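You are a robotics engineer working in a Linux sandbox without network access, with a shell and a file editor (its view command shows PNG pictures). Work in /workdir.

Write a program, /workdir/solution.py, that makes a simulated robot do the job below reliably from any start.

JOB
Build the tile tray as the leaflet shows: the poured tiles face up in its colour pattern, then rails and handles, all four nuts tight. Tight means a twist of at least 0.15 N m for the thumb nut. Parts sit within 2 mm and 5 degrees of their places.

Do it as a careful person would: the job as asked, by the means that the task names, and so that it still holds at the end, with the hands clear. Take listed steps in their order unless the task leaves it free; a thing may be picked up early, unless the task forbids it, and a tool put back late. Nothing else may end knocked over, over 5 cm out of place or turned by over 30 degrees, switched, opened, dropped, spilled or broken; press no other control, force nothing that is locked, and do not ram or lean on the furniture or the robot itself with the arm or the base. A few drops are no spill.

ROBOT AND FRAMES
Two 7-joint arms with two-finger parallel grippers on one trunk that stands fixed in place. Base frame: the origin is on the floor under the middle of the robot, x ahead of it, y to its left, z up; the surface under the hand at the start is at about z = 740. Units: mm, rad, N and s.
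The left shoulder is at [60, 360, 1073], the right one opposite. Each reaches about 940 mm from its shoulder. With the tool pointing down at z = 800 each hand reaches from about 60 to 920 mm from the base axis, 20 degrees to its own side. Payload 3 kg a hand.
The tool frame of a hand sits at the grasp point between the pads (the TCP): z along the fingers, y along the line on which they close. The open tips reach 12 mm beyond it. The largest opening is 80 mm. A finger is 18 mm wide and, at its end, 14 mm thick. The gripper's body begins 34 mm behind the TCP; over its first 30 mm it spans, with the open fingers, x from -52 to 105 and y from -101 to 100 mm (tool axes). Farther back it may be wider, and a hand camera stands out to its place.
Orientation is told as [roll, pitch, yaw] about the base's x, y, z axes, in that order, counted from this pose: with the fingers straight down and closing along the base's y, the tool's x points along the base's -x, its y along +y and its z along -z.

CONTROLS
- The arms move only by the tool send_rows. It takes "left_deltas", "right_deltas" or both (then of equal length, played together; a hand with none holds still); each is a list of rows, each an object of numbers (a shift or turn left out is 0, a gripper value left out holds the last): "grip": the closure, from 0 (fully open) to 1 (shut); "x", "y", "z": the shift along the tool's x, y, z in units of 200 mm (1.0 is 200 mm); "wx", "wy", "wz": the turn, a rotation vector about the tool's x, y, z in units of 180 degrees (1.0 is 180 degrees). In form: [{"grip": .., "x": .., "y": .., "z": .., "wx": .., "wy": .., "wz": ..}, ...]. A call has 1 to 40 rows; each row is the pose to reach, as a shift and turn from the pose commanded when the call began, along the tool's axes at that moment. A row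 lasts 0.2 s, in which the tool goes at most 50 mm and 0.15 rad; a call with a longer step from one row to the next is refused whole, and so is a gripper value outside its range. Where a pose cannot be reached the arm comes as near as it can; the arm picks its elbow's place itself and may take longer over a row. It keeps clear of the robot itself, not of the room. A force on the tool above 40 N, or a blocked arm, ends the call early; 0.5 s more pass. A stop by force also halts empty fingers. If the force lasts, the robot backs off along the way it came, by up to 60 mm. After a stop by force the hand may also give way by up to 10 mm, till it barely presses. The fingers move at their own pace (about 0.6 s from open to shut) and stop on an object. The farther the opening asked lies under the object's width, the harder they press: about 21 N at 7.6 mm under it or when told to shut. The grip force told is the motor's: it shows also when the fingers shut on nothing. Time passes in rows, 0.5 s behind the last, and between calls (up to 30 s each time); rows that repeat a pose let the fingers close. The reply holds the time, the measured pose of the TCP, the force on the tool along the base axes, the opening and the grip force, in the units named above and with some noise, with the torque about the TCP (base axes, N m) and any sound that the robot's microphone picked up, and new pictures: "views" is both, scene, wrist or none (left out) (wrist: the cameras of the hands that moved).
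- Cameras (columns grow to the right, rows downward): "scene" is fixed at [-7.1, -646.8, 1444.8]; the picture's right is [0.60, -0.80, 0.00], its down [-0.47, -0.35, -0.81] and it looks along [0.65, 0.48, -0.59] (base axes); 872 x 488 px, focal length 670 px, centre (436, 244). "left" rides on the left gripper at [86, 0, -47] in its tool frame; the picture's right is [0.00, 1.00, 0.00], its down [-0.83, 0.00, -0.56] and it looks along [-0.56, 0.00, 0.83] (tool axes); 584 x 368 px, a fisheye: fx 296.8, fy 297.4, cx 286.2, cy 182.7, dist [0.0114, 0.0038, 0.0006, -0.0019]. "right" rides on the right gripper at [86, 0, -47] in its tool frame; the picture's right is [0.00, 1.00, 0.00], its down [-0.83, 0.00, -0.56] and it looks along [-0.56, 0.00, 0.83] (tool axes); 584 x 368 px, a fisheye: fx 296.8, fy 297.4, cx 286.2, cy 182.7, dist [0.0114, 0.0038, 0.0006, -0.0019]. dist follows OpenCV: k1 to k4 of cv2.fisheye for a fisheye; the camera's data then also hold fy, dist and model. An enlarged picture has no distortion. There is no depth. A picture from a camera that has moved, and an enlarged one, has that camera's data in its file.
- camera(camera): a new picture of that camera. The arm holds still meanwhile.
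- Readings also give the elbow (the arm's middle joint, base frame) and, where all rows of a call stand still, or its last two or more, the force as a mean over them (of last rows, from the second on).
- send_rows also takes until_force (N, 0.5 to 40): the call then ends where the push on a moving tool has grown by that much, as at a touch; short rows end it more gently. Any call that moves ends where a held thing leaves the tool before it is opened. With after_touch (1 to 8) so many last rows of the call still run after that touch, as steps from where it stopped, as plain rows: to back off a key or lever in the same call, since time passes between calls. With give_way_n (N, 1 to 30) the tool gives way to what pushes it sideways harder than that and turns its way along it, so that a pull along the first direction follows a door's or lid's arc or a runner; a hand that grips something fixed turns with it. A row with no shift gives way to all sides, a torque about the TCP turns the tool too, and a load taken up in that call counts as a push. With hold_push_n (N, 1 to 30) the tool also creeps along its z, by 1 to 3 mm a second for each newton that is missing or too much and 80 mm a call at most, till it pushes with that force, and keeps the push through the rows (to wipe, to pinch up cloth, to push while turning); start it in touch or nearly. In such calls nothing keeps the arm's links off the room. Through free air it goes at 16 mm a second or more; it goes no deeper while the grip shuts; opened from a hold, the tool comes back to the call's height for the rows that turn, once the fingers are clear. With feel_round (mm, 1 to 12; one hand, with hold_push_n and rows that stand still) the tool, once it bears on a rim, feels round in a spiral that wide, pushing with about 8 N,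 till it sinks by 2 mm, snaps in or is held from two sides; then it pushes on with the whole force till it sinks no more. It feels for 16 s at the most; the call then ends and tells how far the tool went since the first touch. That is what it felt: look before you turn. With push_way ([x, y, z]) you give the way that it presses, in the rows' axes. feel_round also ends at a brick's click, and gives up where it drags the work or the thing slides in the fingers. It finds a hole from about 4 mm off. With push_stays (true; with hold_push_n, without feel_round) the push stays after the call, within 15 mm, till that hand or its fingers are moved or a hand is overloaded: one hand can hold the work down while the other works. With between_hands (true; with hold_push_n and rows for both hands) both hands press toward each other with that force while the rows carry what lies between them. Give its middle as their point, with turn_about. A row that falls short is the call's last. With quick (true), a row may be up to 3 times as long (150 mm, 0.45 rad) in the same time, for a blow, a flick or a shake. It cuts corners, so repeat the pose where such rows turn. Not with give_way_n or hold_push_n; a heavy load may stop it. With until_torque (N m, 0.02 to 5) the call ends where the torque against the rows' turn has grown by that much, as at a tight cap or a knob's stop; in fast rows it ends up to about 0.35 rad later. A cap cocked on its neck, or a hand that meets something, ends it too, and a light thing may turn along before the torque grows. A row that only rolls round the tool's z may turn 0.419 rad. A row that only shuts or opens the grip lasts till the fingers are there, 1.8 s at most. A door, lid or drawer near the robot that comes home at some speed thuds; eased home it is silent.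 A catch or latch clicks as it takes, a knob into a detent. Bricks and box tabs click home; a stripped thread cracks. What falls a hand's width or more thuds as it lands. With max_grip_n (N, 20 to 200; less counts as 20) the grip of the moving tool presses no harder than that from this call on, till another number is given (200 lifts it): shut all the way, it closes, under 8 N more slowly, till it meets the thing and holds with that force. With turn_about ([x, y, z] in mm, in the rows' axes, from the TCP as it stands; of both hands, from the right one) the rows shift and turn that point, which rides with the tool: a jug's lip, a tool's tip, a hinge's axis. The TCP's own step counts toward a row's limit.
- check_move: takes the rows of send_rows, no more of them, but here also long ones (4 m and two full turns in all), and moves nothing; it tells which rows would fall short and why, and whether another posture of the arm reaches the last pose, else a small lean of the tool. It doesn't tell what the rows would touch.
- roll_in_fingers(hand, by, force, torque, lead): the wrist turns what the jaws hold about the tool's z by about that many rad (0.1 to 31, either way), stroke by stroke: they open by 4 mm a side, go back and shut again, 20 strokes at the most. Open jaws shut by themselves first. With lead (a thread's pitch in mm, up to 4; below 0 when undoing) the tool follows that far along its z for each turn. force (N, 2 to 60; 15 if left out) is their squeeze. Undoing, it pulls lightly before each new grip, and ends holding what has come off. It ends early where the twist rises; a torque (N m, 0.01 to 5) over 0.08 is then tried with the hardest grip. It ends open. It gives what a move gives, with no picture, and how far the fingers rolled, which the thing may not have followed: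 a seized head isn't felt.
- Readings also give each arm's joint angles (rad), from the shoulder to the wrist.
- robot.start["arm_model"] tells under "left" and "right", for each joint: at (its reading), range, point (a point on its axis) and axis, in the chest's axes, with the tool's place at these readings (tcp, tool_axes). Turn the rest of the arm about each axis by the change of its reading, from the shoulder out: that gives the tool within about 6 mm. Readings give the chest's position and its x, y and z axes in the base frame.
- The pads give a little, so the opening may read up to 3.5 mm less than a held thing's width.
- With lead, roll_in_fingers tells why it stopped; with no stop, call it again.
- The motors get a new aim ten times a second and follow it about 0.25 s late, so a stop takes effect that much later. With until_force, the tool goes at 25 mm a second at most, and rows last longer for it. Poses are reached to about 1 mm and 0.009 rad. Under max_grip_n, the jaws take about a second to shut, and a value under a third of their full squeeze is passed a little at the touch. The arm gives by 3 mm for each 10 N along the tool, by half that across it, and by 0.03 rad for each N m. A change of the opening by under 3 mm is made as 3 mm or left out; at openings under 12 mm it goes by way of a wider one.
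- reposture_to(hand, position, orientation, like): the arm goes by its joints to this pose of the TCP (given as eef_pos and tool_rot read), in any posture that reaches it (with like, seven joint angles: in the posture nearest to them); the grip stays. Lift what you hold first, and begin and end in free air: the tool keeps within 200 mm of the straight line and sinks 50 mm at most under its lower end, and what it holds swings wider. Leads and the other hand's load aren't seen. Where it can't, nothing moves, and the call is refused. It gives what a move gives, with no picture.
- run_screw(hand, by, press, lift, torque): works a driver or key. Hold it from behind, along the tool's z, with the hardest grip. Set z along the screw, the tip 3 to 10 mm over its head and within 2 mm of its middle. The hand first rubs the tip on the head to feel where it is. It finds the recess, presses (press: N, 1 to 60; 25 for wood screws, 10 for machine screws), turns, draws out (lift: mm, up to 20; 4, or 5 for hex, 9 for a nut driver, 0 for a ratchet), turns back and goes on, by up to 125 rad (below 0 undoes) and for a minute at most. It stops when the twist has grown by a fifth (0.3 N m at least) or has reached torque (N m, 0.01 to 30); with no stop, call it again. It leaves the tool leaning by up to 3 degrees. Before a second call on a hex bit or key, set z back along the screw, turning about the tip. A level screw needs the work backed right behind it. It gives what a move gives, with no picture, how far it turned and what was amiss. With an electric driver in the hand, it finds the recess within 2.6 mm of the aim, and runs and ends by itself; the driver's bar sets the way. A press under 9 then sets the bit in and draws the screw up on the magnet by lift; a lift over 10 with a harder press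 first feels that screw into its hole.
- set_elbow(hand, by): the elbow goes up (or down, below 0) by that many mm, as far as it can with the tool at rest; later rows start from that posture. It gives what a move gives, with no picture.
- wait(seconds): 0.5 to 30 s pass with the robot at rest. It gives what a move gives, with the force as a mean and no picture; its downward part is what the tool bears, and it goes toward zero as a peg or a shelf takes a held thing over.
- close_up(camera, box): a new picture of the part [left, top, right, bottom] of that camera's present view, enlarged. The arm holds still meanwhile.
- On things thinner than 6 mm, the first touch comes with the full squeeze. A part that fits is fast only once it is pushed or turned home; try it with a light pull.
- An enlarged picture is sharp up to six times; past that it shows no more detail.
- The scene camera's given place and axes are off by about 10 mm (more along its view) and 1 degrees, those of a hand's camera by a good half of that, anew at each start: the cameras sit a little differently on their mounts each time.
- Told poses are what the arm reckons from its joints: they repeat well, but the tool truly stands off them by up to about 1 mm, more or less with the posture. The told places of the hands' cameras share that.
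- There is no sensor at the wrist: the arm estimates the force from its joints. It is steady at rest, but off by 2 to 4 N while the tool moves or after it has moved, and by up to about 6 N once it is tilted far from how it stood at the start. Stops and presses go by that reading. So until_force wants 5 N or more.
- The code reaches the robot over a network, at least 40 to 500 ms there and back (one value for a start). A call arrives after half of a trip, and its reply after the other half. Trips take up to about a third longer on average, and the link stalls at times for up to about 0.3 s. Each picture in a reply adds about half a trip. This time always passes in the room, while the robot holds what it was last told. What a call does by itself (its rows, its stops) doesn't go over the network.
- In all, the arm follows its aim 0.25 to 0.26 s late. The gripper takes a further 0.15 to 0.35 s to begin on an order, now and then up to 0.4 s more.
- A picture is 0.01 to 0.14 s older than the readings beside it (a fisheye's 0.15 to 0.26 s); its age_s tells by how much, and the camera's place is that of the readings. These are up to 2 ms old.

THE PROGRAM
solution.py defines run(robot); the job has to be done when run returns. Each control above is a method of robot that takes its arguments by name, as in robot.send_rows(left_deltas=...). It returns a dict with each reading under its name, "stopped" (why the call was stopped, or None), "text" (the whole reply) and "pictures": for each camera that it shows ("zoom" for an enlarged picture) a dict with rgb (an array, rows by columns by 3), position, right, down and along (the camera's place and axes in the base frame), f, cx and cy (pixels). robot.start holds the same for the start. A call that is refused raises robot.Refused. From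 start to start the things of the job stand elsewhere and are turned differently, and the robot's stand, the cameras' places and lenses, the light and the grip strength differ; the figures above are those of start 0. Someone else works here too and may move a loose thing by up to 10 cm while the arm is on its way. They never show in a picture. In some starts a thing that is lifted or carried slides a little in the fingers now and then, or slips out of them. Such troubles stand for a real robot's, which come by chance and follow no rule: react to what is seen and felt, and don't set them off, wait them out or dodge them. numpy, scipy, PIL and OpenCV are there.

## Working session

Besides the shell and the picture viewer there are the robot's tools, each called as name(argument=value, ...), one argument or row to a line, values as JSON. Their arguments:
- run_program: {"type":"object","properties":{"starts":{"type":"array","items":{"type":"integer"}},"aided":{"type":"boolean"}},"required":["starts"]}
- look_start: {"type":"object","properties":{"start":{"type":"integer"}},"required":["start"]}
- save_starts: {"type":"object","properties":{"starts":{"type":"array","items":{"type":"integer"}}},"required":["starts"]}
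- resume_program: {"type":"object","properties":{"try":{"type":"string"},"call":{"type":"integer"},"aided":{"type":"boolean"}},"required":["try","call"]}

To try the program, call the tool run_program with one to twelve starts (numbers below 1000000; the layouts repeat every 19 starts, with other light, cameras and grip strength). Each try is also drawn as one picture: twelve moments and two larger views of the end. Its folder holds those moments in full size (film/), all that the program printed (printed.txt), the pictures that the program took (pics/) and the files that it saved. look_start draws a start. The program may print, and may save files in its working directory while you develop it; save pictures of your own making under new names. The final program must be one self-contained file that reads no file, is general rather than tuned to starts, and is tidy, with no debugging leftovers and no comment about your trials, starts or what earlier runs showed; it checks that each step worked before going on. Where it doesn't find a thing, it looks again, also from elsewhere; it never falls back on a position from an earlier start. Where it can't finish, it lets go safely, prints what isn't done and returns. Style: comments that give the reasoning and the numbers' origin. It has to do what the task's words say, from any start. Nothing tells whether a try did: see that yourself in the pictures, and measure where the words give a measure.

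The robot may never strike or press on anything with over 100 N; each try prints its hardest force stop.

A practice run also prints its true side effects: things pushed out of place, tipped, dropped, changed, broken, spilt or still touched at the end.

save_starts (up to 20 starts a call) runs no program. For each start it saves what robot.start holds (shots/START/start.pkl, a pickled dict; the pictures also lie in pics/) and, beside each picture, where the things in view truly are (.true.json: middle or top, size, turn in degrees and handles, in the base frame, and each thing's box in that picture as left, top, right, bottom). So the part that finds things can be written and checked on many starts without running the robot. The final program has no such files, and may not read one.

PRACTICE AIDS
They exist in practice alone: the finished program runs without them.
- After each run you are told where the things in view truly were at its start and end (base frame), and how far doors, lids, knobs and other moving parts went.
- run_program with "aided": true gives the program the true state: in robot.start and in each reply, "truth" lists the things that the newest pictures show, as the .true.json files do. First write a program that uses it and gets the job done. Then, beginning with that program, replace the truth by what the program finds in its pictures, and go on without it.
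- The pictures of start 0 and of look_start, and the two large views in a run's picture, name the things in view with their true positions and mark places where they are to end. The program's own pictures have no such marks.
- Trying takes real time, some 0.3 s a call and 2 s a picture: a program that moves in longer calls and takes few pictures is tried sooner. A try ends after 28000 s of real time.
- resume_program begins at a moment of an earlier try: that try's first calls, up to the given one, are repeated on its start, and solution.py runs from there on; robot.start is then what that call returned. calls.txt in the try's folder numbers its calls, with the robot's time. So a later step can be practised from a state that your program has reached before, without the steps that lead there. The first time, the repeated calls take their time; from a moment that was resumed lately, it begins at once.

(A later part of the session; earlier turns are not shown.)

```bash
cd /workdir && wc -l src/*.py && cat src/g_job.py
```

```text
    32 src/0_head.py
   147 src/a_geometry.py
   118 src/b_parts.py
   237 src/c_camera.py
   315 src/d_table.py
   200 src/e_arm.py
   313 src/f_plan.py
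   658 src/g_job.py
  2020 total


# ----------------------------------------------------------------------------
# The job
# ----------------------------------------------------------------------------

# Tool poses (x, y to the arm's own side, z, pitch) from which the two cameras see the whole table,
# and further ones for when something isn't found.
SURVEY = ((700, 250, 1070, 0.1), (600, 430, 1070, 0.2), (470, 270, 1070, 0.25))
SEARCH = ((780, 480, 1000, 0.15), (600, 60, 1060, 0.35), (450, 500, 1000, 0.3), (420, 80, 1000, 0.3))
# Views of the tray for calibrating a camera: (swing, pitch, aside), as varied as the reach allows.
CALIBRATION = ((0.8, 0.05, 70), (0.1, 0.35, -100), (-0.1, 0.25, 100), (-0.8, 0.05, -70))

# The freedom of further fits, as in ON_TABLE.
PICKED = np.array([6, 0.3, 0.4, 0.004, 0.006, 0.008])     # in the fingers, and still on its ground
GRIPPED = np.array([0.3, 0.3, 0.3, 0, 0.004, 0.004])      # at PADS: they leave a held part little freedom,
SLID = np.array([0.4, 0.3, 6, 0, 0.08, 0.004])            # unless it slides down or pivots between them
STUD = np.array([1, 1, 0, 0, 0, 0])
MOUNTED = np.array([5, 5, 4, 0.08, 0.08, 0.08])
PADS = frame((0, 0, 8))  # where the pads hold a part, in the tool's frame


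def visible(kind, freedom):
    """A nut's outline hardly shows a turn, nor a bar's one about its length."""
    return freedom * {"nut": (1, 1, 1, 0, 0, 0), "rail": (1, 1, 1, 0.1, 1, 1), "handle": (1, 1, 1, 0.1, 1, 1)}.get(kind, 1)


def box(pose, length, width, height):
    return apply(pose, list(itertools.product((-length / 2, length / 2), (-width / 2, width / 2), (0, height))))


def displacement(kind, first, second):
    """How far a part's corners lie apart between two poses."""
    return float(np.linalg.norm(apply(first, CORNERS[kind]) - apply(second, CORNERS[kind]), axis=1).max())


def nearest(kind, pose, other):
    """Of a thing's symmetric poses the one that is turned most like another pose."""
    return max(symmetric(kind, pose), key=lambda pose: pose[:3, 0] @ other[:3, 0])


def hand_eye(tools, sightings, tray):
    """The camera's mount with which all sightings of the level tray agree best, and their
    misfit in units of a sighting's noise (0.3 mm, 1.2 mrad)."""
    def misfits(values):
        mount, back = nudged(MOUNT, values[:6]), inverse(nudged(tray, np.array([*values[6:9], 0, 0, values[9]])))
        errors = [back @ tool @ mount @ sighting for tool, sighting in zip(tools, sightings)]
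        return np.array([values[8] / 0.4, *np.ravel([[e[:3, 3] / 0.3, turn_of(e[:3, :3]) / 0.0012] for e in errors])])

    result = least_squares(misfits, np.zeros(10), x_scale=[1, 1, 1, 0.01, 0.01, 0.01, 1, 1, 1, 0.01])
    return nudged(MOUNT, result.x[:6]), nudged(tray, np.array([*result.x[6:9], 0, 0, result.x[9]])), np.sqrt(np.mean(result.fun ** 2))


class Job:
    def __init__(self, robot):
        readings = dict(robot.start)
        self.arms = [Arm(robot, readings, name) for name in ("left", "right")]
        self.table = Table()
        self.planner = Planner(self.table, self.arms)
        self.tight = set()       # the places of the nuts that have taken the full twist
        self.mended = Counter()  # how often each place's part has been corrected

    # -- getting about

    def park(self, arm, gap=None):
        self.route(arm, arm.home, gap)
        if arm.swing > 0.3:
            arm.straighten()

    def travel(self, arm, goal, gap=None):
        """Sends the other arm home, then this one to a pose."""
        for other in self.arms:
            if other is not arm and apart(other.aim, other.home) > 20:
                self.park(other)
        if arm.swing > 0.9:
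            self.park(arm)
        self.route(arm, goal, gap)

    def hover(self, arm, goal, gap=None):
        """Goes to a pose, or as much higher as the hand needs there."""
        points = apply(goal, hand_points(round(gap or arm.gap)))
        self.travel(arm, raised(goal, max(5 - self.table.relief(5).clearance(points), 0)), gap)

    def route(self, arm, goal, gap=None):
        """Up, across and down: as low as is safe, so that a slipping part doesn't fall far,
        and rather round the leaflet than over it."""
        relief = self.table.relief(12)
        if self.table.leaflet is None:  # the tallest thing could then be anywhere
            relief.fill(CORNERS["leaflet"][:, 2].max() + 15)
        elif apart(arm.aim, goal) > 40:  # someone may have put a part in the way since the last look
            relief.fill(HANDLE_HEIGHT)
        points = hand_points(round(max(arm.gap, gap or 0)))
        if arm.thing:
            points = np.vstack([points, apply(arm.held, Thing(arm.thing.kind, np.eye(4)).points)])
        middle = arm.pose_at((arm.coordinates(arm.aim) + arm.coordinates(goal)) / 2)
        options = []
        for detour in (0, 80, 160, 240):
            stations = [shifted(middle, (-detour, 0, 0)), goal] if detour else [goal]
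            if not detour or arm.reaches(stations[0]) and stations[0][0, 3] > 330:
                poses = [arm.aim, *arm.path(arm.aim, stations, 15)]
                height = 10 + max(pose[2, 3] - relief.clearance(apply(pose, points)) for pose in poses)
                options.append((max(height, min(arm.aim[2, 3], goal[2, 3])) + detour / 4, height, stations))
        _, height, stations = min(options, key=lambda option: option[0])
        lifted = [raised(pose, max(height - pose[2, 3], 0)) for pose in (arm.aim, *stations)]
        # Each corner is given twice: the arm follows late and would cut it.
        first = [lifted[0]] * 2 if height > arm.aim[2, 3] + 1 else []
        last = [lifted[-1], goal] if height > goal[2, 3] + 1 else []
        # A handle that slips out at over 0.2 m/s would land on its side, and a rail or nut may too.
        gently = arm.thing and arm.thing.kind not in COLOURS
        arm.move(*first, *lifted[1:], *last, goal, step=25 if gently else 45, gap=gap)

    # -- looking

    def pictures(self, spots):
        """Views of the table from both sides, with the fingers nearly shut to hide little."""
        views = []
        for arm in sorted(self.arms, key=lambda arm: -apart(arm.aim, arm.home)):
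            for x, y, z, pitch in spots:
                self.travel(arm, upright((x, y * arm.side, z), 0, pitch), None if arm.thing else 14)
                views.append((arm, arm.look()))
        return views

    def find_ground(self, views):
        """Finds the table, the leaflet and the tray."""
        table = self.table
        table.find_outline(views)
        if table.outline is None:
            raise Mishap("the table wasn't found")
        table.leaflet = table.find_large(views, "leaflet") or table.leaflet
        table.tray = table.find_large(views, "tray") or table.tray
        if not (table.leaflet and table.tray):
            raise Mishap("the tray or the leaflet wasn't found")

    def calibrate(self, arm):
        """The cameras sit up to 10 mm and a degree off their told mounts; the tray serves as a target."""
        tools, sightings, tray = [], [], self.table.tray.pose
        for swing, pitch, aside in CALIBRATION:
            self.hover(arm, arm.vantage(tray[:3, 3] + UP * FLOOR, 290, swing, pitch, aside), 14)
            view = arm.zoom(box(tray, 280, 230, STUD_TOP))
            pose, _ = fit(view, SHAPES["tray"], tray, spans=(16, 8))
            pose, support = fit(view, SHAPES["tray"], pose, freedom=FREE, spans=(6, 3, 1.5, 1))
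            if support > 0.5:
                tools.append(view.tool)
                sightings.append(inverse(view.pose) @ pose)
        if len(tools) < 3:
            raise Mishap(f"the {arm.name} camera doesn't show the tray clearly")
        mount, tray, misfit = hand_eye(tools, sightings, level(*tray[:2, 3], TABLE_Z, yaw_of(tray)))
        note('calibrate', arm.name, len(tools), misfit, (inverse(MOUNT) @ mount)[:3, 3], tray[:3, 3])  # dbg
        if misfit > 3.5:
            raise Mishap(f"the views of the {arm.name} camera don't agree")
        arm.mount, self.table.tray.pose = mount, tray

    def get_bearings(self):
        for attempt in range(3):
            try:
                views = self.pictures(SURVEY + SEARCH[:2 * attempt])
                self.find_ground([view for _, view in views])
                for arm in reversed(self.arms):
                    self.calibrate(arm)
                for arm, view in views:
                    view.pose = view.tool @ arm.mount
                tray = self.table.tray
                self.find_ground([view for _, view in views])
                self.table.tray = tray
                self.table.observe([view for _, view in views])
                return
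            except Mishap as mishap:
                trouble = mishap
                note('bearings', mishap)  # dbg
        raise Unfinished(trouble)

    def survey(self, spots=SURVEY):
        """Looks over the whole table again."""
        table, views = self.table, [view for _, view in self.pictures(spots)]
        tray = table.find_large(views, "tray")
        if tray:  # once parts are in, only one of its two symmetric poses is the right one
            pose = nearest("tray", tray.pose, table.tray.pose)
            if displacement("tray", pose, table.tray.pose) > 4:
                note('tray moved', displacement("tray", pose, table.tray.pose))  # dbg
                table.tray.pose = pose
        table.observe(views)
        for view in views:  # the views disagree on where a part lies that has fallen on other things
            table.discover([view])
        note('survey', tray is not None, dict(table.missing()))  # dbg

    def search(self, kind):
        """Looks for a kind of part from ever other sides: at the tray from close by, then all over the table."""
        table = self.table
        for arm, swing in itertools.product(self.arms, (-0.7, 0.7)):
            if table.missing()[kind]:
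                self.hover(arm, arm.vantage(table.tray.pose[:3, 3], 270, swing, 0.35), 14)
                table.observe([arm.zoom(box(table.tray.pose, 420, 370, 0))])
        if table.missing()[kind]:
            self.survey(SEARCH)

    def glance(self, arm):
        """Brings the parts under a hand up to date."""
        missing = self.table.missing()
        self.table.observe([arm.look()])
        if self.table.missing() - missing:
            raise Mishap(f"a part is no longer where it was: {dict(self.table.missing() - missing)}")

    def measure_tray(self, view, *others, without=None):
        """Refits the tray, with what is on it, in a close-up; `others` are bodies that aren't on the table."""
        table, tray = self.table, self.table.tray
        around = [*table.bodies(tray, *table.built), *others]
        start = level(*tray.pose[:2, 3], TABLE_Z, yaw_of(tray.pose))
        pose, support = fit(view, table.assembly(without), start, around, CLOSE, (4, 2, 1))
        if support < 0.6:
            pose, support = max((pose, support), fit(view, table.assembly(without), start, around, CLOSE, (16, 8, 4, 2, 1)),
                                key=lambda result: result[1])
        note('  tray', support, pose[:3, 3], np.degrees(yaw_of(pose)), 'moved', displacement("tray", pose, tray.pose))  # dbg
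        if support < 0.36:
            raise Mishap("the tray isn't where it was")
        tray.pose = pose

    def measure_stud(self, view, *others):
        """The parts on the tray have up to 0.8 mm of play: the stud nearest to the camera has the last word."""
        tray = self.table.tray
        stud = min((tray.pose @ stud for stud in STUDS), key=lambda stud: np.linalg.norm(stud[:3, 3] - view.eye))
        around = [(SHAPES["tray"][:-8], tray.pose), *self.table.bodies(tray), *others]
        pose, support = fit(view, stud_shape(), stud, around, STUD, (1.5, 1, 0.7))
        note('  stud', support, (pose - stud)[:2, 3])  # dbg
        if support > 0.6:
            tray.pose = shifted(tray.pose, (pose - stud)[:3, 3])

    def measure_held(self, arm, view):
        """Refits the part in the fingers; tells whether it has slid."""
        kind, before, around = arm.thing.kind, arm.held, self.table.bodies()
        shape = [solid.moved(inverse(PADS) @ before) for solid in SHAPES[kind]]
        _, staying = fit(view, shape, view.tool @ PADS, around, visible(kind, GRIPPED), (1.5, 1))
        pads, sliding = fit(view, shape, view.tool @ PADS, around, visible(kind, SLID), (7, 3, 1.5, 1))
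        note('  held', staying, sliding, *dpose(view.tool @ PADS, pads))  # dbg
        if max(staying, sliding) < 0.25:
            raise Mishap("the part doesn't show in the fingers")
        # More freedom alone finds up to 0.14 more of the edges; after a slide it finds 0.4 more.
        if sliding > staying + 0.15:
            arm.held = inverse(view.tool) @ pads @ inverse(PADS) @ before
        return displacement(kind, before, arm.held) > 2.2

    # -- handling parts

    def close_on(self, arm, tool, opening, width):
        """Comes down round a thing and shuts the fingers."""
        arm.set_gap(opening)
        arm.move(raised(tool, 20), step=30)
        self.planner.trying = tool
        if arm.feel(tool, 8, 9) and arm.pose[2, 3] > tool[2, 3] + 2:
            raise Mishap("the fingers met something on their way down")
        gripped_at = arm.pose
        arm.set_gap(0)
        if not width - 4.5 < arm.gap < width + 2:  # the pads give by up to 3.5 mm
            raise Mishap(f"the fingers shut to {arm.gap} mm on a thing {width} mm wide")
        return gripped_at

    def side_view(self, kind, pose):
        """A close-up of a part's surroundings, from another side than those that have failed,
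        and of a bar across its length, where a raised end shows."""
        tools = [upright(apply(each, UP * (130 if is_bar(kind) else 85)), yaw_of(each) + np.pi / 2)
                 for each in symmetric(kind, pose)]
        arm, tool = min(itertools.product(self.arms, tools), key=lambda option: self.planner.effort(*option))
        self.planner.trying = tool
        self.hover(arm, tool, OPEN)
        return arm.zoom(box(pose, *(CORNERS[kind].max(0) * (2, 2, 1) + (90, 90, 0))))

    def approach(self, arm, thing, tool):
        """Hovers over a tool pose at a loose part and measures the part from close by."""
        table, before, kind = self.table, thing.pose, thing.kind
        # One view leaves the height of a part that lies on other things unsure by 8 mm.
        also = [self.side_view(kind, before)] if thing.on_top else []
        self.planner.trying = tool
        self.hover(arm, raised(tool, 110 if is_bar(kind) else 75), OPEN)
        self.glance(arm)
        if thing not in table.loose or apart(thing.pose, before) > 15:
            raise Mishap("the part has been moved")
        view = arm.zoom(thing.corners + (0 if is_bar(kind) else 0.4) * (thing.corners - thing.corners.mean(0)))
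< truncated lines 287-373 >
...fore = move.thing.pose
            self.approach(move.arm, move.thing, move.tool)
            self.push(move._replace(tool=shifted(move.tool, (move.thing.pose - before)[:3, 3])))
            self.glance(move.arm)
        else:
            self.pick(move.grip)
            self.set_down(move.grip.arm, move.takers, move.reserved)

    def slide_tray(self, places):
        """One step toward a spot where the arms reach all of these places."""
        table = self.table
        grip, goal, in_the_way = self.planner.tray_move(places)
        note('tray move', goal[:3, 3], np.degrees(yaw_of(goal)), [thing.kind for thing in in_the_way])  # dbg
        if in_the_way:
            reserved = [(SHAPES["tray"], pose) for pose in between(table.tray.pose, goal)]
            self.shift(self.planner.freeing_move(in_the_way, self.arms, reserved))
            return
        arm, way = grip.arm, inverse(grip.pose) @ grip.tool
        self.planner.trying = grip.tool
        self.travel(arm, raised(grip.tool, 130), OPEN)
        self.glance(arm)
        self.measure_tray(arm.zoom(box(table.tray.pose, 270, 220, STUD_TOP)))
        if any(swept(table.tray.pose, goal, thing.points) for thing in table.loose):
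            return
        self.close_on(arm, table.tray.pose @ way, grip.opening, BAR_WIDTH + 1)
        blocked = arm.send([pose @ way for pose in between(table.tray.pose, goal)[1:]], 8, until_force=20)
        table.tray.pose = arm.pose @ inverse(way)
        arm.set_gap(grip.opening)
        arm.move(raised(arm.aim, 130), raised(arm.aim, 130), step=30)
        arm.set_gap(OPEN)
        self.measure_tray(arm.zoom(box(table.tray.pose, 290, 240, STUD_TOP)))
        if blocked:
            raise Mishap(blocked)

    # -- mounting

    def line_up(self, arm, place):
        """Brings the held part to where one picture shows both it and its place; returns the
        tool's pose with the part seated. A bar would hide its studs, so it waits beside the tray."""
        table, handling = self.table, HANDLING[place.kind]
        for _ in range(3):
            _, seat = self.planner.seat(arm, arm.held, place, table.relief(2), leeway=3)
            if seat is None:
                raise Mishap("the part can't be mounted as it is held")
            way, tool = inverse(table.tray.pose) @ seat, seat @ inverse(arm.held)
            outward = unit(seat[:3, 3] - apply(table.tray.pose, UP * place.z))
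            self.planner.trying = tool
            self.hover(arm, shifted(tool, outward * 35 * is_bar(place.kind) + UP * (36 if place.kind in COLOURS else handling.entry + 14)))
            size = (200, 150) if is_bar(place.kind) else (110, 110)
            view = arm.zoom(np.vstack([box(level(*tool[:2, 3], seat[2, 3], yaw_of(seat)), *size, 0),
                                       apply(arm.pose @ arm.held, CORNERS[place.kind])]))
            slid = self.measure_held(arm, view)
            held = SHAPES[place.kind], view.tool @ arm.held
            self.measure_tray(view, held)
            if place.kind not in COLOURS:
                self.measure_stud(view, held)
            if not slid and apart(table.tray.pose @ way, seat) < 6:
                break
        return table.tray.pose @ way @ inverse(arm.held)

    def lower(self, arm, place, tool):
        """Lowers a tile or a bar by feel till it may be let go; tells whether it got there."""
        handling = HANDLING[place.kind]
        drop = min(self.planner.drop(self.table.relief(2), place.kind, tool), handling.drop)
        arm.move(raised(tool, handling.entry + 10), raised(tool, handling.entry + 10), raised(tool, handling.entry + 5), step=20)
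        # A bar's end that misses its stud hardly pushes back: it tips in the fingers, which only a picture shows.
        for height in sorted({max(handling.entry - 12, drop), drop}, reverse=True):
            arm.feel(raised(tool, height), 5, 7)
            note('  lowered', height, *dpose(raised(tool, height), arm.pose, True))  # dbg
            # A bar that has sunk a little in the fingers arrives early.
            if arm.pose[2, 3] > tool[2, 3] + height + (4.5 if is_bar(place.kind) and height == drop else 2):
                return False
            # Each move lands with a new small error: a tile that hangs off centre gets another try.
            for _ in range(3 * (place.kind in COLOURS)):
                if apart(arm.pose, tool) < 0.6:
                    break
                arm.move(raised(tool, height + 3), raised(tool, height), step=3)
                note('  again', *dpose(raised(tool, height), arm.pose, True))  # dbg
            if self.measure_held(arm, self.held_view(arm)):
                return False
        return True

    def start_nut(self, arm, place, tool):
        """Sets a nut on its stud. A centred one sinks 3 mm over the tip, one that misses under 1 mm."""
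        top = raised(tool, HANDLING["nut"].entry)
        arm.move(raised(top, 3), step=10)
        arm.feel(raised(top, -8), 1, 5)
        note('  nut', *dpose(top, arm.pose, True))  # dbg
        return arm.pose[2, 3] < top[2, 3] - 2 and apart(arm.pose, top) < 1.3

    def tighten(self, arm, place):
        """Runs a nut down its 6 turns of thread (1 mm each) to a twist of 0.25 N m. The wrist feels
        a twist only to 0.1 N m, so a stop counts when a second try confirms it. Failing that, it goes
        on for 3 more turns: even the weakest grip slips on a seated nut only at over 0.2 N m."""
        rolled, stopped = 0, False
        while rolled < 57:
            reply = arm.call("roll_in_fingers", hand=arm.name, by=6 if stopped else 19, force=30, torque=0.25, lead=1.0)
            note('  rolled', reply.get('fingers rolled'), reply['stopped'], arm.pose[:3, 3])  # dbg
            if stopped and reply["stopped"] and reply["fingers rolled"] < 1.5:
                break
            rolled, stopped = rolled + max(reply["fingers rolled"], 3), reply["stopped"]
        arm.forget_aim()
        arm.set_gap(NUT_WIDTH + 12)
        self.tight.add(place)

    def mount(self, grip, place):
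        arm = grip.arm
        self.pick(grip)
        # Where a held nut sits along the pads is the least sure: further tries allow for that.
        for along in (0, 1.8, -1.8) if place.kind == "nut" else (0, 0):
            tool = self.line_up(arm, place) @ frame((along, 0, 0))
            if (self.start_nut if place.kind == "nut" else self.lower)(arm, place, tool):
                break
            arm.move(raised(tool, HANDLING[place.kind].entry + 14), step=10)
        else:
            raise Mishap("the part won't go into its place")
        self.take_off(arm)
        self.table.built.append(place)
        if place.kind == "nut":
            self.tighten(arm, place)
        else:
            arm.set_gap(HANDLING[place.kind].width + 8)
        arm.move(raised(arm.aim, 25), step=25)

    # -- checking

    def inspect(self, place):
        """Looks at a mounted part; returns its pose, or None if it isn't there."""
        table, kind = self.table, place.kind
        seat = table.tray.pose @ place.pose
        view = self.side_view(kind, seat)
        self.measure_tray(view, (SHAPES[kind], seat), without=place)
        seat, around = table.tray.pose @ place.pose, table.bodies(place)
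        fits = [fit(view, SHAPES[kind], seat, around, visible(kind, MOUNTED * wide), spans)
                for wide, spans in ((1, (3, 1.5, 1)), (2, (16, 8, 4, 2, 1)))]
        pose, support = fits[int(fits[1][1] > fits[0][1] + 0.05)]
        likeness = table.sight(view, Thing(kind, pose), around)[1]
        note('  seated', support, likeness, displacement(kind, seat, pose), *dpose(seat, pose), fits[1][1])  # dbg
        return pose if support > 0.4 and likeness > 0.5 else None

    def is_seated(self, place, pose):
        """A seated tile's corners are measured up to 2.5 mm off their places, a bar's up to 4.5 mm.
        A tile that hangs on a ridge has a corner 6 mm up, and a bar on a stud's top 13 mm or more."""
        seat = self.table.tray.pose @ place.pose
        if pose is None:
            return False
        if place.kind == "nut":
            return apart(pose, seat) < 3 and (pose - seat)[2, 3] < 2.5
        return displacement(place.kind, seat, pose) < (7.5 if is_bar(place.kind) else 3.8)

    def check(self, place):
        """Tells whether a mounted part is as it should be; if not, takes one step to mend that."""
        table, planner = self.table, self.planner
        pose = self.inspect(place)
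        if not self.is_seated(place, pose):  # a second look, before good work is undone
            planner.failed.append(planner.trying)
            pose = self.inspect(place)
        if self.is_seated(place, pose) and (place.kind != "nut" or place in self.tight):
            return True
        self.mended[place] += 1
        print('mending', PLACES.index(place), place.kind)  # dbg
        seat, thing = table.tray.pose @ place.pose, Thing(place.kind, pose, on_top=True)
        if pose is not None and place.kind == "nut" and apart(pose, seat) < 3:
            if self.mended[place] > 4:
                raise Unfinished("a nut won't run down its stud")
            self.tight.discard(place)
            grip = min(planner.grips(thing, True, table.relief(2, place)), key=lambda grip: grip.cost, default=None)
            if grip is None:
                raise Mishap("the nut can't be gripped on its stud")
            self.travel(grip.arm, raised(grip.tool, 40))
            self.close_on(grip.arm, grip.tool, grip.opening, NUT_WIDTH)
            self.tighten(grip.arm, place)
            grip.arm.move(raised(grip.arm.aim, 25), step=25)
            return False
        if pose is not None and self.may_nudge(place, pose):
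            shift = (seat - pose)[:3, 3] * (1, 1, 0)
            if drag := planner.fingertip(thing, shift + 1.5 * unit(shift), table.relief(1, place)):
                self.hover(drag.arm, raised(drag.tool, 30))
                self.push(drag)
                return False
        table.built.remove(place)
        self.tight.discard(place)
        if pose is None:
            raise Mishap("the part isn't in its place")
        table.loose.append(thing)
        return False

    def may_nudge(self, place, pose):
        """Whether a tile lies so near to its pocket that it will fall in when slid toward it."""
        seat = self.table.tray.pose @ place.pose
        return (place.kind in COLOURS and self.mended[place] <= 4
                and displacement(place.kind, seat, nearest(place.kind, pose, seat)) < 14)

    # -- the order of work

    def advance(self, place):
        """One step toward filling a place; tells whether it is done."""
        table, planner = self.table, self.planner
        if place in table.built:
            return self.check(place)
        things = [thing for thing in table.loose if thing.kind == place.kind]
        seat = table.tray.pose @ place.pose
        fallen_in = [thing for thing in things if self.may_nudge(place, thing.pose)
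                     or self.is_seated(place, nearest(place.kind, thing.pose, seat))]
        on_tray = [thing for thing in table.loose if thing.on_top]
        open_places = [other for other in PLACES if other not in table.built]
        if fallen_in:
            table.loose.remove(fallen_in[0])
            table.built.append(place)
        elif on_tray:
            self.shift(planner.freeing_move(on_tray, planner.takers(place)))
        elif not things:
            self.search(place.kind)
            if not any(thing.kind == place.kind for thing in table.loose):
                raise Mishap(f"no {place.kind} part is to be seen")
        elif not planner.workable(open_places):
            self.slide_tray(open_places)
        elif grip := planner.mounting_grip(place):
            self.mount(grip, place)
        else:
            self.shift(planner.freeing_move(things, planner.takers(place)))
        return False

    def recover(self):
        """Frees the hands and looks at everything anew."""
        lost = None
        for arm in self.arms:
            arm.call("wait", seconds=0.5)
            arm.forget_aim()
            if arm.thing and abs(arm.gap - HANDLING[arm.thing.kind].width + 1) < 4:
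                arm.move(raised(arm.aim, 35), step=15)
                self.set_down(arm, self.arms)
                continue
            if arm.thing:
                lost = self.take_off(arm).kind
            elif arm.readings[arm.name + "_grip_force"] > 5 and arm.gap > 3:
                arm.set_gap(arm.gap + 8)
            if arm.aim[2, 3] < TABLE_Z + 120:
                arm.move(raised(arm.aim, 60), step=20)
        self.survey()
        if lost:  # it may lie on the tray, in the way of the next part
            self.search(lost)

    def fill(self, place):
        note('=== PLACE', PLACES.index(place), place.kind)  # dbg
        trouble, mishaps = None, 0
        for _ in range(40):
            try:
                if trouble:
                    self.recover()
                    trouble = None
                self.planner.trying = None
                self.arms[0].robot.checkpoint(self)  # dbg
                if self.advance(place):
                    return
            except Mishap as mishap:
                trouble, mishaps = mishap, mishaps + 1
                print('mishap at', PLACES.index(place), place.kind, str(mishap)[:70])  # dbg
                note('!!! MISHAP', mishap)  # dbg
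                if self.planner.trying is not None:
                    self.planner.failed.append(self.planner.trying)
                if mishaps > 8:
                    break
        raise Unfinished(trouble or "no way was found to bring the next part to its place")

    def retire(self):
        """Lays down what is still held and takes both hands away."""
        for arm in self.arms:
            for _ in range(3):
                try:
                    if arm.thing:
                        self.set_down(arm, self.arms)
                    self.park(arm)
                    break
                except (Mishap, Unfinished) as trouble:
                    print(f"The {arm.name} hand couldn't be put away: {trouble}")
                    self.planner.failed.append(self.planner.trying if self.planner.trying is not None else arm.aim)


def run(robot):
    robot = Rec(robot)  # dbg
    job, places = Job(robot), list(PLACES)
    try:
        if not robot.restore(job):  # dbg
          job.get_bearings()
        places = places[max(len(job.table.built) - 1, 0) + robot.done:] if job.table.built else places  # dbg
        while places:
            robot.done = 0; robot.place = places[0]  # dbg
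            job.fill(places[0])
            places.pop(0)
    except Unfinished as trouble:
        print(f"Not finished, since {trouble}. Still to be mounted: {dict(Counter(place.kind for place in places))}")
    except Exception:  # dbg
        robot.save(); raise  # dbg
    job.retire()
    robot.save()  # dbg
```

```bash
cd /workdir && sed -n 283,378p src/g_job.py; cat src/e_arm.py
```

```text
    def held_view(self, arm):
        return arm.zoom(box(arm.pose @ arm.held, *(CORNERS[arm.thing.kind].max(0) * (2, 2, 1) + (16, 16, 0))))

    def pick(self, grip):
        arm, thing, table = grip.arm, grip.thing, self.table
        width, way = HANDLING[thing.kind].width, inverse(grip.pose) @ grip.tool
        note('pick', thing.kind, arm.name, thing.pose[:3, 3], 'cost', grip.cost, 'lean', np.degrees(np.arccos(-way[2, 2])), 'swing', arm.swing)  # dbg
        self.approach(arm, thing, grip.tool)
        pose = nearest(thing.kind, thing.pose, grip.pose)
        tool = pose @ way
        opening = self.planner.opening(table.relief(1, thing), tool, width)
        if opening is None:
            raise Mishap("there is no room for the fingers")
        arm.held = as_held(pose, self.close_on(arm, tool, opening, width))
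        arm.thing = thing
        table.loose.remove(thing)
        table.in_hand.append(thing)
        view = self.held_view(arm)
        pose, support = fit(view, *thing.body, table.bodies(), visible(thing.kind, PICKED), (6, 3, 1.5, 1))
        note('  picked', support, *dpose(thing.pose, pose))  # dbg
        if support > 0.3:
            arm.held = inverse(view.tool) @ pose
        arm.move(raised(tool, 35), raised(tool, 35), step=15)
        self.measure_held(arm, self.held_view(arm))

    def push(self, drag):
        """Slides a part with the fingertips. Sunk 3.5 mm into its give, the arm presses with about 8 N."""
        arm = drag.arm
        self.planner.trying = drag.tool
        arm.set_gap(0)
        arm.move(raised(drag.tool, 10), step=30)
        if not arm.feel(raised(drag.tool, -7), 2, 6) or abs((arm.pose - drag.tool)[2, 3]) > 3.5:
            raise Mishap("the fingertips didn't meet the part's top")
        pressed = raised(arm.aim, -3.5)
        stopped = arm.send([pressed, pressed, shifted(pressed, drag.shift)], 8)
        drag.thing.pose = shifted(drag.thing.pose, (arm.pose - pressed)[:3, 3] * (0.95, 0.95, 0))
        arm.forget_aim()
        arm.move(raised(arm.aim, 80), step=25)
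        arm.set_gap(OPEN)
        if stopped:
            raise Mishap(stopped)

    def take_off(self, arm):
        """Books that a hand no longer carries its part; returns the part, posed where it was."""
        thing, arm.thing = arm.thing, None
        thing.pose = arm.pose @ arm.held
        self.table.in_hand.remove(thing)
        return thing

    def set_down(self, arm, takers, reserved=()):
        """Lays the held part on a free spot."""
        planner, table, thing = self.planner, self.table, arm.thing
        width = HANDLING[thing.kind].width
        for _ in range(3):
            thing.pose = arm.pose @ arm.held
            pose = planner.rest(arm, arm.held, planner.resting_poses(thing, takers, reserved), table.relief(2), width)
            if pose is None:
                raise Unfinished("there is no free spot on the table")
            if apart(pose @ inverse(arm.held), arm.aim) < 30 and arm.aim[2, 3] > pose[2, 3] + 70:
                break
            self.travel(arm, raised(pose @ inverse(arm.held), 70))
            table.observe([arm.look()])
            if table.relief(12).clearance(Thing(thing.kind, pose).points) > -1:
                break
        note('set down', thing.kind, pose[:3, 3])  # dbg
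        tool = planner.trying = pose @ inverse(arm.held)
        self.travel(arm, raised(tool, 20))
        arm.feel(raised(tool, -1), 6, 6)
        self.take_off(arm)
        arm.set_gap(width + 8)
        thing.pose, thing.on_top = level(*thing.pose[:2, 3], TABLE_Z, yaw_of(thing.pose)), False
        table.loose.append(thing)
        arm.move(raised(arm.aim, 30))

    def shift(self, move):
        """Carries out a Move or a Drag."""
        if move is None:
            raise Mishap("a part can't be gripped where it lies")
        if isinstance(move, Drag):
            note('drag', move.thing.kind, move.arm.name, move.thing.pose[:3, 3], move.shift, 'cost', move.cost)  # dbg
            before = move.thing.pose
            self.approach(move.arm, move.thing, move.tool)
            self.push(move._replace(tool=shifted(move.tool, (move.thing.pose - before)[:3, 3])))
            self.glance(move.arm)
        else:
            self.pick(move.grip)
            self.set_down(move.grip.arm, move.takers, move.reserved)

    def slide_tray(self, places):
        """One step toward a spot where the arms reach all of these places."""
        table = self.table
        grip, goal, in_the_way = self.planner.tray_move(places)
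        note('tray move', goal[:3, 3], np.degrees(yaw_of(goal)), [thing.kind for thing in in_the_way])  # dbg
        if in_the_way:
            reserved = [(SHAPES["tray"], pose) for pose in between(table.tray.pose, goal)]
            self.shift(self.planner.freeing_move(in_the_way, self.arms, reserved))


# ----------------------------------------------------------------------------
# The arms
# ----------------------------------------------------------------------------

# The hand camera in the tool's frame as the robot's description gives it.
MOUNT = frame((86, 0, -47), np.array([[0, 1, 0], [-0.8268, 0, -0.5624], [-0.5624, 0, 0.8268]]).T)
OPEN = 80.0
HOME_JOINTS = [-0.3, 0.18, 0.0, 1.84, 0.0, 1.13, -0.3]  # of either arm at home, with its elbow straight up


class Mishap(Exception):
    """A step went wrong in a way that looking again may mend."""


class Unfinished(Exception):
    """The job can't go on."""


class Arm:
    def __init__(self, robot, readings, name):
        self.robot, self.readings, self.name = robot, readings, name
        self.side = 1 if name == "left" else -1
        self.shoulder = np.array([60.0, 360.0 * self.side, 1073.0])
        self.mount = MOUNT
        self.lens = robot.start["pictures"][name]
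        # Out of the other arm's way, and far enough out that the elbow stays ahead of the shoulder.
        self.home = upright((640, 540 * self.side, 1070))
        self.thing = self.held = None  # the part in the fingers, and its pose in the tool's frame
        self.green = View(self.lens, self.pose, MOUNT, self.gap).table_colour()
        self.forget_aim()

    def call(self, control, **arguments):
        try:
            reply = getattr(self.robot, control)(**arguments)
        except self.robot.Refused as refusal:
            raise Mishap(f"{control} was refused: {refusal}") from refusal
        self.readings.update(reply)
        return reply

    @property
    def pose(self):
        axes = Rotation.from_euler("xyz", self.readings[self.name + "_tool_rot"]).as_matrix() @ DOWN
        return frame(self.readings[self.name + "_eef_pos"], axes)

    @property
    def gap(self):
        return float(self.readings[self.name + "_finger_gap"])

    @property
    def joints(self):
        return self.readings[self.name + "_joint angles"]

    @property
    def swing(self):
        """The third joint's angle: it creeps up on long ways, and the joints' ranges are lost to it."""
        return abs(self.joints[2])

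    # -- what the arm can reach

    def azimuth(self, position):
        return np.arctan2(position[1] - self.shoulder[1], position[0] - self.shoulder[0])

    def yaw_middle(self, position):
        """The yaw that puts the last joint in the middle of its range."""
        return self.azimuth(position) - self.side * np.pi / 4

    def coordinates(self, pose):
        """Position, lean (a level rotation vector) and yaw, counted as the last joint turns:
        a straight line in these never takes that joint through its stop."""
        axis = np.cross(-UP, pose[:3, 2])
        lean = unit(axis) * np.arctan2(np.linalg.norm(axis), -pose[2, 2])
        # With that joint near a stop, the half-turn beyond the stop still counts as that side.
        middle = self.yaw_middle(pose[:3, 3]) + 0.2 * self.side * (self.joints[6] + np.pi / 4)
        yaw = middle + wrap(yaw_of(turn(-lean) @ pose[:3, :3] @ DOWN) - middle)
        return np.array([*pose[:3, 3], *lean[:2], yaw])

    @staticmethod
    def pose_at(coordinates):
        return frame(coordinates[:3], turn((*coordinates[3:5], 0)) @ turn((0, 0, coordinates[5])) @ DOWN)

    def spare_reach(self, positions, way=-UP):
        """How many mm the arm could still stretch with its fingers pointing that way. By arm_model the
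        wrist lies 207 mm behind the TCP, 88 mm off the tool's axis and at most 719 mm from the shoulder."""
        offset = self.shoulder - (positions - 207 * way)
        along = offset @ way
        return 719 - np.hypot(along, np.sqrt(np.abs((offset ** 2).sum(-1) - along ** 2)) - 88)

    def twist(self, pose):
        return abs(self.coordinates(pose)[5] - self.yaw_middle(pose[:3, 3]))

    def reaches(self, pose):
        """The last joint turns 2.86 rad either way; the elbow's swing uses up to 0.35 of that."""
        return 6 < self.spare_reach(pose[:3, 3], pose[:3, 2]) < 500 and self.twist(pose) < 2.5

    # -- moving

    def forget_aim(self):
        """Rows count from the commanded pose, which no reading tells. Each free move lands about
        0.4 mm and 3 mrad off it at random, so a running mean of the landings finds it."""
        self.aim, self.landings = self.pose, 1

    def path(self, start, stations, step):
        """Poses through the stations, at most `step` mm and 0.14 rad apart."""
        poses, here = [], self.coordinates(start)
        for station in stations:
            there = self.coordinates(station)
            change = there - here
            count = max(np.linalg.norm(change[:3]) / step, np.linalg.norm(change[3:]) / 0.14, 1)
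            poses += [self.pose_at(here + change * share) for share in np.linspace(0, 1, int(np.ceil(count)) + 1)[1:]]
            here = there
        return poses

    def rows(self, poses, gap=None):
        back, rows = inverse(self.aim), []
        for pose in poses:
            step = back @ pose
            values = [*step[:3, 3] / 200, *turn_of(step[:3, :3]) / np.pi]
            rows.append(dict(zip(("x", "y", "z", "wx", "wy", "wz"), map(float, values))))
            if gap is not None:
                rows[-1]["grip"] = float(np.clip(1 - gap / OPEN, 0, 1))
        return rows

    def send(self, stations, step, gap=None, **options):
        """Goes through the stations; tells why it was stopped early, or None."""
        poses = self.path(self.aim, stations, step)
        for first in range(0, len(poses), 40):
            batch = poses[first:first + 40]
            stopped = self.call("send_rows", **{self.name + "_deltas": self.rows(batch, gap)}, **options)["stopped"]
            if stopped:
                self.forget_aim()
                return stopped
            self.aim = batch[-1]
        return None

    def move(self, *stations, step=45.0, gap=None):
        """A move through free air."""
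        stopped = self.send(stations, step, gap)
        if stopped:
            raise Mishap(stopped)
        miss = inverse(self.aim) @ self.pose
        miss = np.concatenate([miss[:3, 3], turn_of(miss[:3, :3])])
        if np.linalg.norm(miss[:3]) > 6 or np.linalg.norm(miss[3:]) > 0.05:
            self.forget_aim()
            raise Mishap(f"the {self.name} arm fell short")
        self.landings += 1
        self.aim = nudged(self.aim, miss / min(self.landings, 6))

    def feel(self, goal, step, force):
        """A slow move that ends at a touch; tells whether there was one."""
        stopped = self.send([goal], step, until_force=force)
        if stopped and "force" not in stopped:
            raise Mishap(stopped)
        return bool(stopped)

    def straighten(self):
        """Brings the elbow back up; the arm has to be at home."""
        self.call("reposture_to", hand=self.name, position=self.home[:3, 3].tolist(), orientation=[0, 0, 0],
                  like=HOME_JOINTS)
        self.forget_aim()

    def set_gap(self, gap):
        self.call("send_rows", **{self.name + "_deltas": [{"grip": float(np.clip(1 - gap / OPEN, 0, 1))}]})

    # -- looking

    def view(self, picture):
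        view = View(picture, self.pose, self.mount, self.gap, self.green)
        if self.thing:
            self.thing.pose = view.tool @ self.held
        return view

    def look(self):
        """The camera's whole picture, in which a held part counts as part of the hand."""
        view = self.view(self.call("camera", camera=self.name)["pictures"][self.name])
        if self.thing:
            view.hand.append((masking_shape(self.thing.kind), self.thing.pose))
        return view

    def zoom(self, points):
        """An enlarged picture that shows these points."""
        lens = self.view(self.lens)
        pixels = lens.project(points)
        low, high = np.maximum(pixels.min(0) - 4, 0), np.minimum(pixels.max(0) + 4, lens.size)
        if (high - low).min() < 20:
            low, high = np.zeros(2), lens.size
        box = [int(value) for value in (*low, *high)]
        return self.view(self.call("close_up", camera=self.name, box=box)["pictures"]["zoom"])

    def vantage(self, point, distance, swing=0.0, pitch=0.25, aside=0.0):
        """A tool pose whose camera looks at a point, `swing` off the line from the shoulder.
        Where that is out of reach it looks more flatly, and so from nearer to the robot."""
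        for flatter in np.arange(0, 0.8, 0.08):
            tool = upright((0, 0, 0), self.azimuth(point) + swing * (1 - flatter), pitch - flatter)
            camera = tool @ self.mount
            tool = shifted(tool, point - apply(camera, (aside, 0, distance)))
            if self.spare_reach(tool[:3, 3], tool[:3, 2]) > 15:
                break
        return tool
```

```bash
cd /workdir && ls; ls runs 2>/dev/null | tail -20; cat dev/ed.py; cat dev/tr.sh
```

```text
dev
pics
runs
shots
solution.py
src
start0
t1.py
t2.py
t3.py
t4.py
t5.py
t6.py
t7.py
t8.py
view
014_start132
015_start133
016_start134
016_start137
016_start139
017_start130
018_start130
019_start130
020_start130
021_start130
022_start135
022_start139
022_start150
026_start300
026_start301
026_start302
026_start303
026_start304
026_start305
027_start303
def sub(f,a,b,n=1):
    f='/workdir/src/'+f if '/' not in f else f
    s=open(f).read(); assert s.count(a)>=1,(f,a); open(f,'w').write(s.replace(a,b) if n==0 else s.replace(a,b,n))
def between(f,a,b,new):
    """replaces from the start of a up to (not including) b"""
    f='/workdir/src/'+f; s=open(f).read(); i=s.index(a); j=s.index(b,i) if b else len(s); open(f,'w').write(s[:i]+new+s[j:])
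#!/bin/bash
# tr.sh RUN FROM_PATTERN N : notes of a trace
grep -A${4:-900} -m1 "$2" /workdir/runs/$1*/trace.txt | grep "^##" | grep -v "checkpoint\|  stud 1.0\|  part True" | cut -c3-${W:-130} | head -$3
```

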